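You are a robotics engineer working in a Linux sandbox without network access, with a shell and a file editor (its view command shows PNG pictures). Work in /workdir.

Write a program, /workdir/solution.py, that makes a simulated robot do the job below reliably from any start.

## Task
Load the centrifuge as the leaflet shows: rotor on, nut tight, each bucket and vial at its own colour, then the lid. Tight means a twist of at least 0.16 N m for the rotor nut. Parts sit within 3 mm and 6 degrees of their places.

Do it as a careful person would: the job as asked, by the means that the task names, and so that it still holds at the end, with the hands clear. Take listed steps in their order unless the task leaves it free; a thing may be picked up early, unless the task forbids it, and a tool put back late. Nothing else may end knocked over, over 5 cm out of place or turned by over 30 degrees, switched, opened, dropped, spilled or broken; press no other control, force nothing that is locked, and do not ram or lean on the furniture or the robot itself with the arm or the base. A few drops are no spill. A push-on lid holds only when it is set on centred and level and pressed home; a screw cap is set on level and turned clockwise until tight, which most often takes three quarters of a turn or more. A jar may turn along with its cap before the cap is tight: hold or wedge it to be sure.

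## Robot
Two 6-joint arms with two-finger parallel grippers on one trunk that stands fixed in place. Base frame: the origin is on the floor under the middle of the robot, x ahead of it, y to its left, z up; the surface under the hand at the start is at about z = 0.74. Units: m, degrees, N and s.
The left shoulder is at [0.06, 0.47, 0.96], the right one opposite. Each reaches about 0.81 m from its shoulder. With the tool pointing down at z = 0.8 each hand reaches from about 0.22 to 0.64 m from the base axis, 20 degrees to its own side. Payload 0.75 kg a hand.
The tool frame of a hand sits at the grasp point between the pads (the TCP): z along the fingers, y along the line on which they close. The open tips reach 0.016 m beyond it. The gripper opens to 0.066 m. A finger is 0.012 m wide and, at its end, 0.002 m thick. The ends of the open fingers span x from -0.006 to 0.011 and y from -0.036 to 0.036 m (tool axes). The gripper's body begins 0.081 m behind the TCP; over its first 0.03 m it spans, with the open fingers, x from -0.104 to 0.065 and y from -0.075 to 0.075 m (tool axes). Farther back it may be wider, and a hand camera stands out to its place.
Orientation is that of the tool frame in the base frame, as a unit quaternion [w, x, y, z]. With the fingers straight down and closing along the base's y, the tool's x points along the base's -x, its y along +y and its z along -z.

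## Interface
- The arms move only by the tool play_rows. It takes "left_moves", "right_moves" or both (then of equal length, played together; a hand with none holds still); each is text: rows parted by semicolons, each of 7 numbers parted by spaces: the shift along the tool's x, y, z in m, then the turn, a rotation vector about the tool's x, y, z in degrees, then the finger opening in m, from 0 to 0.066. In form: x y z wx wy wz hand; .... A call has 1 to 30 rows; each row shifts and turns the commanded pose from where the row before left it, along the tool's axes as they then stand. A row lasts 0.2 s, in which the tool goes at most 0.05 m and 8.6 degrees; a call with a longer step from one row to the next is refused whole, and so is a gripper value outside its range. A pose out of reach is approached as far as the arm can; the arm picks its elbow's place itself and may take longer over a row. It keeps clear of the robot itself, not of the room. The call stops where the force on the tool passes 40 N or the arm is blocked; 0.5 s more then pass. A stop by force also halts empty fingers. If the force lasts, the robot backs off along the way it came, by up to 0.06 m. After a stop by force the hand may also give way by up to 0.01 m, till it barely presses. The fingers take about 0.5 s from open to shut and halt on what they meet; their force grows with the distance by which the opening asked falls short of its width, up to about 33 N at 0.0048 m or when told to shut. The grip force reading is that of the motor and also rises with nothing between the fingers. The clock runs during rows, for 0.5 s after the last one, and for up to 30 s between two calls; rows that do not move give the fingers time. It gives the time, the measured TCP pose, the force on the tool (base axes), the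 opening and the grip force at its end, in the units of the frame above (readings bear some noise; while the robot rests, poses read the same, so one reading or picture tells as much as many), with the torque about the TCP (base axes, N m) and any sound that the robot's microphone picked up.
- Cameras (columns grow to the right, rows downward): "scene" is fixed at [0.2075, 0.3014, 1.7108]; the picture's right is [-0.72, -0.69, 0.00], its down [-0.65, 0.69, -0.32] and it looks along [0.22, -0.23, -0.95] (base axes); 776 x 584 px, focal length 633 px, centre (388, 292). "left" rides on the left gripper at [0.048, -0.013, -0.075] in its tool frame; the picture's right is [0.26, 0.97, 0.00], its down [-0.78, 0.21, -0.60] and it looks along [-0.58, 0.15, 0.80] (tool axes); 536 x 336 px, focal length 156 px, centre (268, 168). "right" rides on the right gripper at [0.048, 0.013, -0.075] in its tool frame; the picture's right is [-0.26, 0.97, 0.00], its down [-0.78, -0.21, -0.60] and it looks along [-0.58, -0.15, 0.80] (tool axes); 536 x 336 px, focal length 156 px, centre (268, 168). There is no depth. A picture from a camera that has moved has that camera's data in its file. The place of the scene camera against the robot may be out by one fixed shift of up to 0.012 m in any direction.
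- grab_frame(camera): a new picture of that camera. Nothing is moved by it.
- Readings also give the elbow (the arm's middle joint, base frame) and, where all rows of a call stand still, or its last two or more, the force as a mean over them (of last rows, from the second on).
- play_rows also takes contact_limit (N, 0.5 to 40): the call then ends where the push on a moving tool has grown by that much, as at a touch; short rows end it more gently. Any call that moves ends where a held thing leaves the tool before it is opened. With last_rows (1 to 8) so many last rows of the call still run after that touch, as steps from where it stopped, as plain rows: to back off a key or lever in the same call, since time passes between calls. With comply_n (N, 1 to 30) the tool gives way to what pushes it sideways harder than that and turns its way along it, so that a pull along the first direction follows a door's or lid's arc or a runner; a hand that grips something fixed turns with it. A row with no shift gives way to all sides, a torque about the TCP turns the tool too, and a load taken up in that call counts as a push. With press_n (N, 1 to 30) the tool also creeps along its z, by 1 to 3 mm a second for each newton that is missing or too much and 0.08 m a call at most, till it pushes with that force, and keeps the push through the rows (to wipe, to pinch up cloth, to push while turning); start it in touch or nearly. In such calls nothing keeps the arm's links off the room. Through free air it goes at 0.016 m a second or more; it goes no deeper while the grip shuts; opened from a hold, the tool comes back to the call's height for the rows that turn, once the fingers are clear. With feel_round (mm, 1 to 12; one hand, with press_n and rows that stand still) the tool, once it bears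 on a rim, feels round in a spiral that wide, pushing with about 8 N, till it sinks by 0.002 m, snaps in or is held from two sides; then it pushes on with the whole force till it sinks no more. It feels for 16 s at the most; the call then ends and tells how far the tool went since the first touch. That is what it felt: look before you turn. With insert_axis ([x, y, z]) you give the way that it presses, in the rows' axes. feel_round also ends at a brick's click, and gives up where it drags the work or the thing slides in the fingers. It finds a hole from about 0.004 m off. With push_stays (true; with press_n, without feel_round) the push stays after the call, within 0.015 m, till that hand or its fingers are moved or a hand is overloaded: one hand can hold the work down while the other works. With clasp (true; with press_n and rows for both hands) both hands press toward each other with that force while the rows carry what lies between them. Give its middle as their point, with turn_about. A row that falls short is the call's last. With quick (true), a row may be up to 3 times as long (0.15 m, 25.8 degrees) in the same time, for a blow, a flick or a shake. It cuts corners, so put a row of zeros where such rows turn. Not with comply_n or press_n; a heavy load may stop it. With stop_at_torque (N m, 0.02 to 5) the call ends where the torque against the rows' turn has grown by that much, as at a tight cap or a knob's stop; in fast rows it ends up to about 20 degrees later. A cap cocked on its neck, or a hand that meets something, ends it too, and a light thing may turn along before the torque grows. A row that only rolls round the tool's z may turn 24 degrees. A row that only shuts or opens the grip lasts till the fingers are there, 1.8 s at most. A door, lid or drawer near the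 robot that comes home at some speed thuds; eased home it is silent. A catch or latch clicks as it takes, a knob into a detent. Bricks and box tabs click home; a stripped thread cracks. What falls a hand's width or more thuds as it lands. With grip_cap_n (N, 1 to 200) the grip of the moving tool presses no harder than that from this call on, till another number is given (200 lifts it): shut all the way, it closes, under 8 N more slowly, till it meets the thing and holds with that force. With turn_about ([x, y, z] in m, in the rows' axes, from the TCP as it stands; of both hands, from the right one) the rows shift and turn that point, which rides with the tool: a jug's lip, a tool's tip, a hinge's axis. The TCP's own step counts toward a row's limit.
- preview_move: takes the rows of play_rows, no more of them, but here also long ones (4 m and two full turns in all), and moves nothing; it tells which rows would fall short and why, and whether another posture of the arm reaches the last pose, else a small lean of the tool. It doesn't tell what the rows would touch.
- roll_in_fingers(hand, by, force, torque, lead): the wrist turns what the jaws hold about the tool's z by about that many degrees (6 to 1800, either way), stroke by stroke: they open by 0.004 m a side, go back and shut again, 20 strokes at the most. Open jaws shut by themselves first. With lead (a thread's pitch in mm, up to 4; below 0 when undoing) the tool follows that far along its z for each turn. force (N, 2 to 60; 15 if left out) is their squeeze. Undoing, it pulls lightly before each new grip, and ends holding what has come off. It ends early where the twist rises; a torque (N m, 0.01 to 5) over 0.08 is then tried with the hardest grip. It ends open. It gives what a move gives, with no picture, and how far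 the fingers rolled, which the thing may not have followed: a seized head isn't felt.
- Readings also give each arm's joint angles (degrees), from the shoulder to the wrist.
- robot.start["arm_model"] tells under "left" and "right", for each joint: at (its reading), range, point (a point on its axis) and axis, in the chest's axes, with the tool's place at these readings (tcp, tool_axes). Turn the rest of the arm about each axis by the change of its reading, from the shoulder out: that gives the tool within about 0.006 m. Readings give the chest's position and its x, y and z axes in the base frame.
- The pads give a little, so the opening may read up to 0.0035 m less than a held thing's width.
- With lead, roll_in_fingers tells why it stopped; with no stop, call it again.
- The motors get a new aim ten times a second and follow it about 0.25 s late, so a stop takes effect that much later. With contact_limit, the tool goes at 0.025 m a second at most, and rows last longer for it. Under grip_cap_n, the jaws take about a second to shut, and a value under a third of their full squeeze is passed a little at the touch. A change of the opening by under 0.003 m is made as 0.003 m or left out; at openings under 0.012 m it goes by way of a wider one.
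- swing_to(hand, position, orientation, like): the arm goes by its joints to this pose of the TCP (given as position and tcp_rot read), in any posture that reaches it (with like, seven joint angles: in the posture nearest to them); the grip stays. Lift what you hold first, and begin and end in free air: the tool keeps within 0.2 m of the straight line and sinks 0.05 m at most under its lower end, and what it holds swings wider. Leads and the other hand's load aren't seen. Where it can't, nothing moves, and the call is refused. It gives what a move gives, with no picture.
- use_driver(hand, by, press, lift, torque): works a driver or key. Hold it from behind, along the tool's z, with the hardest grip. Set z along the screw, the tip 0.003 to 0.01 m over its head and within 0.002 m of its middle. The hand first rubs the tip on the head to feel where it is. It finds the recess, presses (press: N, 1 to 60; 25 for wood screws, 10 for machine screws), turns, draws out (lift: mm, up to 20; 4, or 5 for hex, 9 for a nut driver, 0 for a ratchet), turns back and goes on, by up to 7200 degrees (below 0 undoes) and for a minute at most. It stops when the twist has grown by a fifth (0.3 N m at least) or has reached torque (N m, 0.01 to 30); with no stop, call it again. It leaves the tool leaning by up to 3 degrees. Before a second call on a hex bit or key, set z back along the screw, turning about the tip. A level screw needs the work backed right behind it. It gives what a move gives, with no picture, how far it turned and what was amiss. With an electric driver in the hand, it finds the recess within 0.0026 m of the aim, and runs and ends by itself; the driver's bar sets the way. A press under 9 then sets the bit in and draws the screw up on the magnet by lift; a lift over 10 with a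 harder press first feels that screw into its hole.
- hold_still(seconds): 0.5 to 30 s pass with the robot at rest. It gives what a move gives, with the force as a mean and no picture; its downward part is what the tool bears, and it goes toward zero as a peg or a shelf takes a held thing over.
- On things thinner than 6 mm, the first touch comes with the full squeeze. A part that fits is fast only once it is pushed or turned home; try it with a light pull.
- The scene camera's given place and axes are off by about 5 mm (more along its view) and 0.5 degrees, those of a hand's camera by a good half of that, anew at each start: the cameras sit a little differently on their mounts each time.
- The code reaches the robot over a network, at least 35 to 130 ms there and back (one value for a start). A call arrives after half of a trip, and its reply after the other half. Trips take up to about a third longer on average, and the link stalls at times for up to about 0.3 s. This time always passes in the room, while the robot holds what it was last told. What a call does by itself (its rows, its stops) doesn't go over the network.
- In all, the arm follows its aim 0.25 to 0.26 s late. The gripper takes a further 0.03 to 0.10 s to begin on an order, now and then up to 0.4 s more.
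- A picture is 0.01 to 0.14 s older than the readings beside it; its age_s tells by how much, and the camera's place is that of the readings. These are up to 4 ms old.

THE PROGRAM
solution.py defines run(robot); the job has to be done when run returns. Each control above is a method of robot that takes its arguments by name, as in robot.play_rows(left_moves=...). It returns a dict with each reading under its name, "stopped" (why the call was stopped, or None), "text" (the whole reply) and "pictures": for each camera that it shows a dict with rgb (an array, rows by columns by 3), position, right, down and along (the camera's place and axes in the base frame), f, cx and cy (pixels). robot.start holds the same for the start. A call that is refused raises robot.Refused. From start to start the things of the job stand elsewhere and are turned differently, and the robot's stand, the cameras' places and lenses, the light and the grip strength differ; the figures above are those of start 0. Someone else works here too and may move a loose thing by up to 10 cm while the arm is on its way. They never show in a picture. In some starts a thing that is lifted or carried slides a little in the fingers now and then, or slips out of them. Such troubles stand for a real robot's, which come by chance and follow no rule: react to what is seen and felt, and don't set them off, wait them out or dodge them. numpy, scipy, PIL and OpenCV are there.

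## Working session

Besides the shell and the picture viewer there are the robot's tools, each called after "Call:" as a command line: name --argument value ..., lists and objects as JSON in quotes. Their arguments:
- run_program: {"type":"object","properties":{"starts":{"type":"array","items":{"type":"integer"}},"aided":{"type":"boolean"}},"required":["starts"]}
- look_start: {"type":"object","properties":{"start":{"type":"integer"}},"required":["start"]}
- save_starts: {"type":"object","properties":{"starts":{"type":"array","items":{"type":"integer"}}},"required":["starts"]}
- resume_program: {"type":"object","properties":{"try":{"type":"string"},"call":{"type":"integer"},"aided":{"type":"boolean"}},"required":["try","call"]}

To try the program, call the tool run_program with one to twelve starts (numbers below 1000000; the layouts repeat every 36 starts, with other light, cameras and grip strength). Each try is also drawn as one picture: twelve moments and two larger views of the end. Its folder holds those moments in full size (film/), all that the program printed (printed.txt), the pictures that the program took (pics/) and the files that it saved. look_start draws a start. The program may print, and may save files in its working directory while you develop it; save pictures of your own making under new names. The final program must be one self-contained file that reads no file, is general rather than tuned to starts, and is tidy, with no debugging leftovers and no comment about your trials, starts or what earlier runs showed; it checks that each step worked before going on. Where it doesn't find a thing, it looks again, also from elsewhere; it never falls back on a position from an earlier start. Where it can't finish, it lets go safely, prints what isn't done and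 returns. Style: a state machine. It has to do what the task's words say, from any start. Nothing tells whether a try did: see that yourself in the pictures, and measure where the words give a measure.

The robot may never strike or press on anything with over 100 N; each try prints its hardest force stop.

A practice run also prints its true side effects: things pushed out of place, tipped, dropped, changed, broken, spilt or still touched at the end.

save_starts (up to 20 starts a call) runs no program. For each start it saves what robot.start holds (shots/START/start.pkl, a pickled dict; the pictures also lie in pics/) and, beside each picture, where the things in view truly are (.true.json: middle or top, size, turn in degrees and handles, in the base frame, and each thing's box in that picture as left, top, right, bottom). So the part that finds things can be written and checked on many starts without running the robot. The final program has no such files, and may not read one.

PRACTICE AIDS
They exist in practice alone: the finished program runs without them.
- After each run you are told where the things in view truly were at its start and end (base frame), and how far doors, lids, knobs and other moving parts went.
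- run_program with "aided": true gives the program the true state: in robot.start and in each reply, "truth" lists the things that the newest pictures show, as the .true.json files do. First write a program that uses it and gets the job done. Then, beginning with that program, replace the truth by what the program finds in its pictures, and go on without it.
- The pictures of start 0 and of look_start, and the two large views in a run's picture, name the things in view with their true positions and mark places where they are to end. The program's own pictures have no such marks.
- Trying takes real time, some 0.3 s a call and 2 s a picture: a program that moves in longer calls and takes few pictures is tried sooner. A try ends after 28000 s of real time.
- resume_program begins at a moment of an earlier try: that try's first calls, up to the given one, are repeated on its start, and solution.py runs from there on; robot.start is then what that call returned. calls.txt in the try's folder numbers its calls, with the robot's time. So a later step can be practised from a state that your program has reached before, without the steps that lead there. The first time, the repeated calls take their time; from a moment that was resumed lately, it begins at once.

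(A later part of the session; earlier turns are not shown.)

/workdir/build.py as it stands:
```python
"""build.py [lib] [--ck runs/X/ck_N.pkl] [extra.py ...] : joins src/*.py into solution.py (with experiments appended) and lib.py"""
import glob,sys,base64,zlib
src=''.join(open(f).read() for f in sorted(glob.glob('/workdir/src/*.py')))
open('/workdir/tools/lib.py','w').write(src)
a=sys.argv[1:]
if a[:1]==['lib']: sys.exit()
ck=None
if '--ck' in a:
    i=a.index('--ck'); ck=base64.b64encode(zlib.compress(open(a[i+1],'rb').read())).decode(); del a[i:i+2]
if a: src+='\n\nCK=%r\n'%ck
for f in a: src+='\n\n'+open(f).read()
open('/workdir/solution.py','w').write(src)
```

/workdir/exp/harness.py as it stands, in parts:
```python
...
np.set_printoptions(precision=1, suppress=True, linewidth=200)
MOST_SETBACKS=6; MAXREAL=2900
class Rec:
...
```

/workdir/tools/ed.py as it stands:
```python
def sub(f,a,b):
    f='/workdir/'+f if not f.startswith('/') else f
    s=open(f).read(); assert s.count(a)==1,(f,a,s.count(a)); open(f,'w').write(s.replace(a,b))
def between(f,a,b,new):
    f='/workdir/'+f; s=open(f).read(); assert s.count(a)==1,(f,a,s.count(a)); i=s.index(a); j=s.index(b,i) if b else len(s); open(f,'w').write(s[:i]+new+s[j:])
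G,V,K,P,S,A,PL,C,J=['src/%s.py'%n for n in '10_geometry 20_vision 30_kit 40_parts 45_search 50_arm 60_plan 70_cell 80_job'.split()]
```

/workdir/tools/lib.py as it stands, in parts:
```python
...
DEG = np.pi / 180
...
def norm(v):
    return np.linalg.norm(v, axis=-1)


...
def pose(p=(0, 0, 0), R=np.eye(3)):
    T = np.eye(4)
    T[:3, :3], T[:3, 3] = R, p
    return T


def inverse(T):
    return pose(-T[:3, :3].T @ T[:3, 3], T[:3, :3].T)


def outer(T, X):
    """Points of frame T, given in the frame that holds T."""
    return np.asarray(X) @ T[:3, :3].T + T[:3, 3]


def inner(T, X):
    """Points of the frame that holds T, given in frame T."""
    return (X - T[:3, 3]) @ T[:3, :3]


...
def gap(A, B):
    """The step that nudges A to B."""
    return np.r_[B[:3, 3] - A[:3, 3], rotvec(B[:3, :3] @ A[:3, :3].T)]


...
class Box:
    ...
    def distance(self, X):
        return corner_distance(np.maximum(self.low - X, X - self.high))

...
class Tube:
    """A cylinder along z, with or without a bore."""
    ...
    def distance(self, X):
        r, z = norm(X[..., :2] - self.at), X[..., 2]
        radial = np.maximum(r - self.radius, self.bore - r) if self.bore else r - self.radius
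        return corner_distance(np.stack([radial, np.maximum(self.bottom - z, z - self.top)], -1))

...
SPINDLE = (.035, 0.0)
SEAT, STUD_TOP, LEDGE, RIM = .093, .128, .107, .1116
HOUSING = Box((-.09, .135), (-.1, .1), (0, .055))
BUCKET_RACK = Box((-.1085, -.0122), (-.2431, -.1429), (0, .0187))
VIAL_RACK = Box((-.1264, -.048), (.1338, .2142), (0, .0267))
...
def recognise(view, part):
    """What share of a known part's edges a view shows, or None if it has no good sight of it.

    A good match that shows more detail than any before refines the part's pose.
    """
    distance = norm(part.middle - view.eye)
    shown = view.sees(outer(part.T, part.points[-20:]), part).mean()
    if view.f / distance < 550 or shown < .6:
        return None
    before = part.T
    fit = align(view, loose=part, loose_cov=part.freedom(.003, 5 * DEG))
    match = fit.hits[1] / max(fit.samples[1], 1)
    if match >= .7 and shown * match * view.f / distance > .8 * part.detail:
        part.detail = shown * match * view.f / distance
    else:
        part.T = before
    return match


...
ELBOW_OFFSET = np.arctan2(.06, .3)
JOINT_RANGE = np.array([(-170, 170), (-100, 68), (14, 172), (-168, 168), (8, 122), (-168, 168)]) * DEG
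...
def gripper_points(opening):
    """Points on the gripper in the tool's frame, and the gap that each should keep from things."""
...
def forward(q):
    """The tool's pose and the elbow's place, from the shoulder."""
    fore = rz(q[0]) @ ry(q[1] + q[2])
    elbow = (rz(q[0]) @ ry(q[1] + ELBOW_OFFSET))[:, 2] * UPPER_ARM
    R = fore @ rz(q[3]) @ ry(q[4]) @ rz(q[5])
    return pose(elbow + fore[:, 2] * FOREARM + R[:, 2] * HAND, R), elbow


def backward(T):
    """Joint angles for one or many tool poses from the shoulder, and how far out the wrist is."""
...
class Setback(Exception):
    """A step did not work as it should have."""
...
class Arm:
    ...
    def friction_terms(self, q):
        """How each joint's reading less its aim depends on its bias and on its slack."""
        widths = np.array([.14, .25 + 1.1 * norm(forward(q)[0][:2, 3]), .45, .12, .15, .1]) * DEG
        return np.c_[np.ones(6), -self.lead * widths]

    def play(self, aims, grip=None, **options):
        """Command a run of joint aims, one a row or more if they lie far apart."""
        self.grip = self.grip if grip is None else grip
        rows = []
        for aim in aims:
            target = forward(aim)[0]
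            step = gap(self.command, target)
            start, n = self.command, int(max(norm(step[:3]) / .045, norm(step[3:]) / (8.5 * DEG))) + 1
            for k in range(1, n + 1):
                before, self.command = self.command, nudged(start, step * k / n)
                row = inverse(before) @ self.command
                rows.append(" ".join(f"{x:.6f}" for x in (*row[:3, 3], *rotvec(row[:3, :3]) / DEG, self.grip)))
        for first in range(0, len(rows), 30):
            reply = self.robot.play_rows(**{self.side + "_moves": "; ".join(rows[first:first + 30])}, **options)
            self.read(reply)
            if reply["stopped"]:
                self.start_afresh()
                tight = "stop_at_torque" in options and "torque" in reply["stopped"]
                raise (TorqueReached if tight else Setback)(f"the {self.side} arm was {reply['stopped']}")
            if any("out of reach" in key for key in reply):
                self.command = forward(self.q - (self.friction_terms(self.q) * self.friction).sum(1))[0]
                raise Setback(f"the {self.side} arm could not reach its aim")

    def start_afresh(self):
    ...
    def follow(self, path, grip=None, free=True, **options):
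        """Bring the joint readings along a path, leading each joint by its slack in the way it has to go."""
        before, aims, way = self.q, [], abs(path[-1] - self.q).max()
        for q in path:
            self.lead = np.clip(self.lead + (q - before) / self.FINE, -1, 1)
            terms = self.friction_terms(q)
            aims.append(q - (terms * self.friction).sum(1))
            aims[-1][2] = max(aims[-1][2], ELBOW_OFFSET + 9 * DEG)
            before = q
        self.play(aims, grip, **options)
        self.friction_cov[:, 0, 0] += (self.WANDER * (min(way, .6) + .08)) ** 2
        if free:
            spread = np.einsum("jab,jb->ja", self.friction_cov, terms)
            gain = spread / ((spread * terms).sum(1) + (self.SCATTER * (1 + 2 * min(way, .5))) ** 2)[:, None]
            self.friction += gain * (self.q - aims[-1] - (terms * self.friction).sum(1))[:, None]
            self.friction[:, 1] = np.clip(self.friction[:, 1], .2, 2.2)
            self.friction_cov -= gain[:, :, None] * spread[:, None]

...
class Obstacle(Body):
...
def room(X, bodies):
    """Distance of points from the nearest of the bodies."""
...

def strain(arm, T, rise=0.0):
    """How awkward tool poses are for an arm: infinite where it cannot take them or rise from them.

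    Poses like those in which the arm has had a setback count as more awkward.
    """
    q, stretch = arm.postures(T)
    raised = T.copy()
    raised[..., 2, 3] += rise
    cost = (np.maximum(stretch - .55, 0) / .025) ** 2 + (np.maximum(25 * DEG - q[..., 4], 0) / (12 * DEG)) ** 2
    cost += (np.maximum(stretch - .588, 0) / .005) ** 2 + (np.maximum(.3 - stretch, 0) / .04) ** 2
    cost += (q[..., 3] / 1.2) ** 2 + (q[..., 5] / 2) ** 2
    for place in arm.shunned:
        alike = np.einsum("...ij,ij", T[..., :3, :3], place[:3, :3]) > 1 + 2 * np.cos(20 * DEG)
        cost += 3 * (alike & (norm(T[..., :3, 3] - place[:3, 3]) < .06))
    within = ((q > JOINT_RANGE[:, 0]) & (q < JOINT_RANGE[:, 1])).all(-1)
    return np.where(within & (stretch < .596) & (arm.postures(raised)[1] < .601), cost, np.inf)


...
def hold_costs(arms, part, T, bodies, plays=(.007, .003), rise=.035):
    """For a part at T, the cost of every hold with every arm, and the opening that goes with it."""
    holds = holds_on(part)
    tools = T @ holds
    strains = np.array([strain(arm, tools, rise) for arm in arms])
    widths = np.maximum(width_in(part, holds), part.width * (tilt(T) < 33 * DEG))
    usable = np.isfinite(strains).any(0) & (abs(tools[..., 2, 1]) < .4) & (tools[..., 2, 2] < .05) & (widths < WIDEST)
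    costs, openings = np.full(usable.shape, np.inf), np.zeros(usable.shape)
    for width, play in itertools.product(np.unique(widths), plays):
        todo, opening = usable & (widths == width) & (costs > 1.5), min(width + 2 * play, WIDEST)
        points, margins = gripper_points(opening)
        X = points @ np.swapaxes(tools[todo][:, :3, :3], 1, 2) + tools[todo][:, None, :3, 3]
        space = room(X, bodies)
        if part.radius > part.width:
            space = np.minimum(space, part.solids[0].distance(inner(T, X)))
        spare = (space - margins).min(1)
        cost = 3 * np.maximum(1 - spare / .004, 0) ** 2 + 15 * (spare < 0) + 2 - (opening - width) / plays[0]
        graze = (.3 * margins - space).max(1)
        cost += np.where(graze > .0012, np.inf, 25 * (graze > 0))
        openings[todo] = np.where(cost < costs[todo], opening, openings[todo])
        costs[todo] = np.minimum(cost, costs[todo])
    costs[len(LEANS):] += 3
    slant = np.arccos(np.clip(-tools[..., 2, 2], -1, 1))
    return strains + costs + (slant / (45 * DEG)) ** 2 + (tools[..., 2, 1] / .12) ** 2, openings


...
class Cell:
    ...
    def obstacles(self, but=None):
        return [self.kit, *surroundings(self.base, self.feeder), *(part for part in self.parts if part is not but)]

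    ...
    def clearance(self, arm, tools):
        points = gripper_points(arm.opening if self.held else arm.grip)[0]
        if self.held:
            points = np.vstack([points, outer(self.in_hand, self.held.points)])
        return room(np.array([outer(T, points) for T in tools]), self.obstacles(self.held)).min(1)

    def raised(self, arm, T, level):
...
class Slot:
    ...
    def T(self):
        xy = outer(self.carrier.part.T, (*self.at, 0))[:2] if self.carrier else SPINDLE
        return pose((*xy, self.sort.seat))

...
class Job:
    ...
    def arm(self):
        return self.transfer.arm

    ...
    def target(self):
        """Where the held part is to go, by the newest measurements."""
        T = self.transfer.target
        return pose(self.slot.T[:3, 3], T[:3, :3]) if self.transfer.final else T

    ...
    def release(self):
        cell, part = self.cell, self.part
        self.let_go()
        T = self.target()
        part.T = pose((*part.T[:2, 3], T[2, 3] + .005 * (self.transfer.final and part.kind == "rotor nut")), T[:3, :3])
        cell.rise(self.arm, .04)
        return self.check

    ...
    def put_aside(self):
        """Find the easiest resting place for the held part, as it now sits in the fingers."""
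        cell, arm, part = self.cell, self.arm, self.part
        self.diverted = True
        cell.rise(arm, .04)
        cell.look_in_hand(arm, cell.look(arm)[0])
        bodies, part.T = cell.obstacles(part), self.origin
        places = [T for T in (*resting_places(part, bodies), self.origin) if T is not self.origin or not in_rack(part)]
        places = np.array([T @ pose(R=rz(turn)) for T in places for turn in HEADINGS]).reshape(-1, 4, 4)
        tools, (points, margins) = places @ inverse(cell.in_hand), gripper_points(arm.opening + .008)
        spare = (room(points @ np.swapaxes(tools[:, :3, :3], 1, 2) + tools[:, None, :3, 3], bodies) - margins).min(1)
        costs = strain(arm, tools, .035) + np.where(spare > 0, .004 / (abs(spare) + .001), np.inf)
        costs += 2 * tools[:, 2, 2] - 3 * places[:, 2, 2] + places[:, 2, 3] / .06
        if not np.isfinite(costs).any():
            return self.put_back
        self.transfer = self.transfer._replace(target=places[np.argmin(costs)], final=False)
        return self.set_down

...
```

```bash
cd /workdir && ls runs | tail -14; grep -h "!!" runs/027_*/trace.txt runs/026_*/trace.txt | grep -v "stopped" | cut -c1-330 | sort | uniq -c | sort -rn | head -20; cat tools/brief.sh; cat tools/sum.py
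```

```text
026_start207
026_start214
027_start195
027_start199
027_start207
027_start214
027_start220
027_start225
027_start226
027_start231
027_start235
027_start239
027_start243
027_start250
      1 386    !! [('left hand out of reach, approached as far as the arm can', 'row 3 (row 3: joint 2 at its end (1 is at the shoulder); short by 0.004 m and 0.0 degrees)')]
      1 120    !! [('right hand out of reach, approached as far as the arm can', 'row 1 (row 1: joint 5 at its end (1 is at the shoulder); short by 0.007 m and 1.0 degrees)')]
      1 119    !! [('heard', 'thud, thud')]
      1 117    !! [('right hand out of reach, approached as far as the arm can', 'row 1 (row 1: joint 5 at its end (1 is at the shoulder); short by 0.012 m and 1.0 degrees)')]
      1 113    !! [('right hand out of reach, approached as far as the arm can', 'row 1 (row 1: joint 5 at its end (1 is at the shoulder); short by 0.029 m and 3.0 degrees)')]
      1 109    !! [('right hand out of reach, approached as far as the arm can', 'row 1 (row 1: joint 5 at its end (1 is at the shoulder); short by 0.042 m and 5.0 degrees)')]
      1 105    !! [('right hand out of reach, approached as far as the arm can', 'row 5 (row 5: joint 5 at its end (1 is at the shoulder); short by 0.009 m and 1.0 degrees)')]
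      1 103    !! [('right hand out of reach, approached as far as the arm can', 'row 4 (row 4: joint 5 at its end (1 is at the shoulder); short by 0.008 m and 1.0 degrees)')]
      1 101    !! [('right hand out of reach, approached as far as the arm can', 'row 5 (row 5: joint 5 at its end (1 is at the shoulder); short by 0.007 m and 1.0 degrees)')]
      1  99    !! [('right hand out of reach, approached as far as the arm can', 'row 4 (row 4: joint 5 at its end (1 is at the shoulder); short by 0.007 m and 1.0 degrees)')]
      1  97    !! [('right hand out of reach, approached as far as the arm can', 'row 16 (row 16: joint 5 at its end (1 is at the shoulder); short by 0.02 m and 7.0 degrees)')]
      1  29    !! [('right hand out of reach, approached as far as the arm can', 'row 4 (row 4: joint 2 at its end (1 is at the shoulder); short by 0.01 m and 3.0 degrees)')]
#!/bin/bash
# brief.sh 026 : setbacks and oddities of a batch
cd /workdir/tools
for r in $(ls ../runs | grep "^$1"); do python sum.py $r | grep -E '^#|!!|TIGHTEN|END|CUT|Error| \[.*\]  ?\+|look2' | sed 's/slid\[[^]]*\]\[[^]]*\]/s/g; s/stopped in row . (.* hand): //' | cut -c1-${2:-230}; done
import sys,re
for run in sys.argv[1:]:
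    L=open(f'/workdir/runs/{run}/trace.txt').read().split('\n'); print('#',run); cur=''; st=''
    for i,l in enumerate(L):
        m=re.match(r' *(\d+) == (\w+) t(\d+) ?(.*)',l)
        if m:
            st=m[2]
            if st in('approach','tighten','survey','finish','put_aside'):
                if cur: print(cur)
                cur='%s %s'%(m[1],m[4].split('[')[0]+(' t'+m[4].split(' t')[1].split()[0] if m[4] and ' t0' not in m[4] else '') if st=='approach' else st.upper())
        elif ' plan ' in l: w=l.split(); cur+=' %s%s/%s%s'%(w[2][0].upper(),w[4],w[6],'' if w[-1]=='True' else ' STAGE')
        elif 'SETBACK' in l: cur+=' !!%s:%s'%(l.split()[0],l.split('SETBACK')[1][:70])
        elif 'END' in l or 'CUT' in l or 'Error' in l: print(cur); cur=l[:40]
        elif ' held ' in l:
            if 'SLID' in l: cur+=' slid'+re.sub(r' +',' ',re.search(r'SLID(\[.*?\]\[.*?\])',l)[1])
            if st=='insert' and 'off[' in l:
                o=[float(x) for x in re.search(r'off\[(.*?)\]',l)[1].split()]
                if 'STAB' in L[i-2]: cur+=' (%.1f %.1f %.0f)'%tuple(o)
        elif 'stock' in l and not l.endswith('[] + []') and int(l.split()[0])>3: cur+=' '+re.sub(r' +',' ',l.split('stock')[1]).replace("'",'').replace('.','')[:150]
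        elif 'look2' in l: cur+=' look2'
        elif '!!' in l and 'stopped' not in l: cur+=' '+l.split('!!')[1][:80]
        elif '!!' in l and st=='tighten': cur+=' stop@'+l.split()[0]
    print(cur)
```

```bash
cd /workdir/tools && cat > e1.py <<'EOF'
from ed import *
# 1. solid bowl
sub(PL,'''def strain(arm, T, rise=0.0):''','''def gripper_room(tools, opening, bodies):
    """For tool poses: how far each point of the gripper is from the bodies, and the gap that it should keep."""
    points, margins = gripper_points(opening)
    X = points @ np.swapaxes(tools[:, :3, :3], 1, 2) + tools[:, None, :3, 3]
    # The bowl's thin rim could pass between the points on the gripper's body, so to them the bowl is solid.
    return np.minimum(room(X, bodies), np.where(points[:, 2] < -.065, BOWL.distance(X), 1)), margins


def strain(arm, T, rise=0.0):''')
sub(PL,'''        points, margins = gripper_points(opening)
        X = points @ np.swapaxes(tools[todo][:, :3, :3], 1, 2) + tools[todo][:, None, :3, 3]
        space = room(X, bodies)
        if part.radius > part.width:
            space = np.minimum(space, part.solids[0].distance(inner(T, X)))
        spare''','''        space, margins = gripper_room(tools[todo], opening, bodies)
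        spare''')
sub(PL,'''    costs, openings = np.full(usable.shape, np.inf), np.zeros(usable.shape)
''','''    costs, openings = np.full(usable.shape, np.inf), np.zeros(usable.shape)
    if part.radius > part.width:
        bodies = [*bodies, Obstacle(T, part.solids[0])]
''')
sub(K,'''BUCKET_RACK = Box(''','''BOWL = Tube(.0942, .05, RIM, at=SPINDLE)
BUCKET_RACK = Box(''')
sub(C,'''        points = gripper_points(arm.opening if self.held else arm.grip)[0]
        if self.held:
            points = np.vstack([points, outer(self.in_hand, self.held.points)])
        return room(np.array([outer(T, points) for T in tools]), self.obstacles(self.held)).min(1)
''','''        """For each tool pose, how near the gripper or what it holds comes to anything else."""
        tools, bodies = np.array(tools), self.obstacles(self.held)
        gaps = gripper_room(tools, arm.opening if self.held else arm.grip, bodies)[0].min(1)
        if self.held:
            load = np.array([outer(T @ self.in_hand, self.held.points) for T in tools])
            gaps = np.minimum(gaps, room(load, bodies).min(1))
        return gaps
''')
sub(J,'''        tools, (points, margins) = places @ inverse(cell.in_hand), gripper_points(arm.opening + .008)
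        spare = (room(points @ np.swapaxes(tools[:, :3, :3], 1, 2) + tools[:, None, :3, 3], bodies) - margins).min(1)
''','''        tools = places @ inverse(cell.in_hand)
        spare = np.subtract(*gripper_room(tools, arm.opening + .008, bodies)).min(1)
''')
# 2. small shortfall
sub(A,'''                self.command = forward(self.q - (self.friction_terms(self.q) * self.friction).sum(1))[0]
                raise Setback(f"the {self.side} arm could not reach its aim")
''','''                meant = self.command
                self.command = forward(self.q - (self.friction_terms(self.q) * self.friction).sum(1))[0]
                if norm(gap(meant, self.command) * [1, 1, 1, .1, .1, .1]) > .008:
                    raise Setback(f"the {self.side} arm could not reach its aim")
''')
sub(A,'''            self.friction += gain * (self.q - aims[-1] - (terms * self.friction).sum(1))[:, None]
''','''            self.friction += gain * (self.q - backward(self.command)[0] - (terms * self.friction).sum(1))[:, None]
''')
# 3.
sub(S,'''    if match >= .7 and shown * match''','''    if match >= (.7 if part.detail else .45) and shown * match''')
# 4.
sub(J,'''        T = self.target()
        part.T = pose((*part.T[:2, 3], T[2, 3] + .005 * (self.transfer.final and part.kind == "rotor nut")), T[:3, :3])
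''','''        T, final = self.target(), self.transfer.final
        xy = (T if final and self.slot.carrier else part.T)[:2, 3]
        part.T = pose((*xy, T[2, 3] + .005 * (final and self.slot is self.nut)), T[:3, :3])
''')
EOF
python e1.py && cd .. && sed -i 's/MAXREAL=2900/MAXREAL=3400/' exp/harness.py && python build.py exp/harness.py && cd tools && cat routes.py && python - <<'EOF'
from lib import *
import numpy as np
r=np.random.default_rng(0)
m=0
for _ in range(2000):
    q=JOINT_RANGE[:,0]+r.random(6)*(JOINT_RANGE[:,1]-JOINT_RANGE[:,0])
    q[2]=max(q[2],ELBOW_OFFSET+9*DEG)
    e=abs(backward(forward(q)[0])[0]-q).max()
    if e>1e-6: m+=1; last=q
print(m, last/DEG)
EOF
```

```text
from dv import *
from multiprocessing import Pool
def one(s):
    K=kit_true(s); parts=true_parts(truth(s),K); rb=Fake(start(s)); arms=[Arm(rb,x) for x in('left','right')]
    for a in arms: a.base=inverse(K)
    for p in parts:
        t=p.info['tilt']
        if t>33:
            m=p.middle; R=rz((p.info['yaw']+90)*DEG-heading(K))
            if (R[:,0]@m<0)==(FLIP==0): R=R@rz(np.pi)
            R=R@ry(t*DEG); p.T=pose(m-R[:,2]*p.height/2,R)
    kit=Kit(); sur=surroundings(inverse(K),Box((-.02,.6),(-.7,-.345),(-.1,.066))); out=[]; t0=time.time()
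    stages=[[(Rotor,None,SPINDLE)],[(Nut,None,SPINDLE)]]+[[(S,c,tuple(np.add(SPINDLE,at))) for c,at in Rotor.holes] for S in(Bucket,Vial)]+[[(Lid,None,SPINDLE)]]
    for slots in stages:
        it=0
        while slots:
            it+=1
            pairs=[(sl,p) for sl in [max(slots,key=lambda sl:min(norm(a.root(a.errors)[:2,3]-sl[2]) for a in arms))] for p in parts if not p.placed and type(p) is sl[0] and p.colour==sl[1]]
            def plan(sl,p,d): return plan_transfer(arms,p,pose((*sl[2],p.seat)),[kit,*sur]+[q for q in parts if q is not p],d),sl,p
            g,sl,p=min((plan(*x,False) for x in pairs),key=lambda x:x[0].cost)
            if g.cost>STOP_COST+3:
                g,sl,p=min((plan(*x,True) for x in pairs),key=lambda x:x[0].cost)
            if not np.isfinite(g.cost) or it>14: out.append('NOPLAN '+str(p)); break
            lean=np.arcsin(-g.hold[2,0])/DEG
            out.append('%s%s%s%.0f/%.0f%s'%(p.kind[-3] if p.kind=='rotor nut' else p.kind[0],'~' if p.lying else '',g.arm.side[0].upper(),lean,g.cost,('^%d'%(g.height*1000) if g.height>.006 else '') if g.final else '>(%d,%d,%d%s)'%(*g.target[:3,3]*1000,' ly' if tilt(g.target)>.5 else '')))
            p.T=g.target
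            if g.final: p.placed=True; slots.remove(sl)
    return '%d %.0fs '%(s,time.time()-t0)+' '.join(o for o in out if ALL or len(o)>6 or o[0] in 'rnl')
ALL=0
FLIP=int(sys.argv[2]) if len(sys.argv)>2 else 0
for o in Pool(2).imap(one,eval(sys.argv[1])): print(o,flush=True)
584 [131.6498672  -68.49404394 118.43310136 119.92011139 119.04301523
 105.03900957]
```

```bash
cd /workdir/tools && nproc && timeout 560 python routes.py "[19,23,1,2,4,15,29,35,7,11]" 2>&1 | cut -c1-420
```

```text
2
19 97s rR7/0 nL7/5>(-125,90,0) nR7/0 v~L-82/20>(-68,-78,55) v~L-0/55>(-125,30,7 ly) v~R-82/16>(-68,-78,55) lL38/5
23 90s rR45/7 nL15/11>(-125,90,0) nR38/6 bR52/15^20 bR7/13>(-125,-45,0) vL15/16>(-125,90,0) vR52/11^12 vL-52/9 v~L45/15>(-125,-45,0) lL-60/12
1 28s rR38/7 n~L45/12>(-125,-45,0) nL23/2 lL23/2
2 61s rR30/4 nL7/8>(-125,90,0) nR30/3 bL38/9^13 bR0/6>(-125,-45,0) lL30/3
4 71s rR38/6 n~L38/13>(-125,-90,0) nL38/4 bR45/13^20 b~R-60/11>(-125,-45,0) bR0/7>(-125,-45,0) vL45/9^12 lL38/5
15 57s rR30/4 n~L-45/10>(-125,90,0) nL15/0 bR0/5>(-125,-45,0) lL15/0
29 76s rR7/0 n~L38/8>(-125,0,0) nR7/0 b~R-90/18>(56,-143,10 ly) b~R-60/8>(-125,-45,0) lR45/9
35 41s rR30/6>(-152,-45,0) rL7/0 nL-15/6>(-125,90,0) nL7/0 lL15/0
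7 54s rR30/3 nL-15/6>(-125,90,0) nL15/0 bR0/5>(-125,-90,0) lL15/1
11 43s rR45/7 nL7/0 v~L-82/17>(-68,78,55) lL7/0
```

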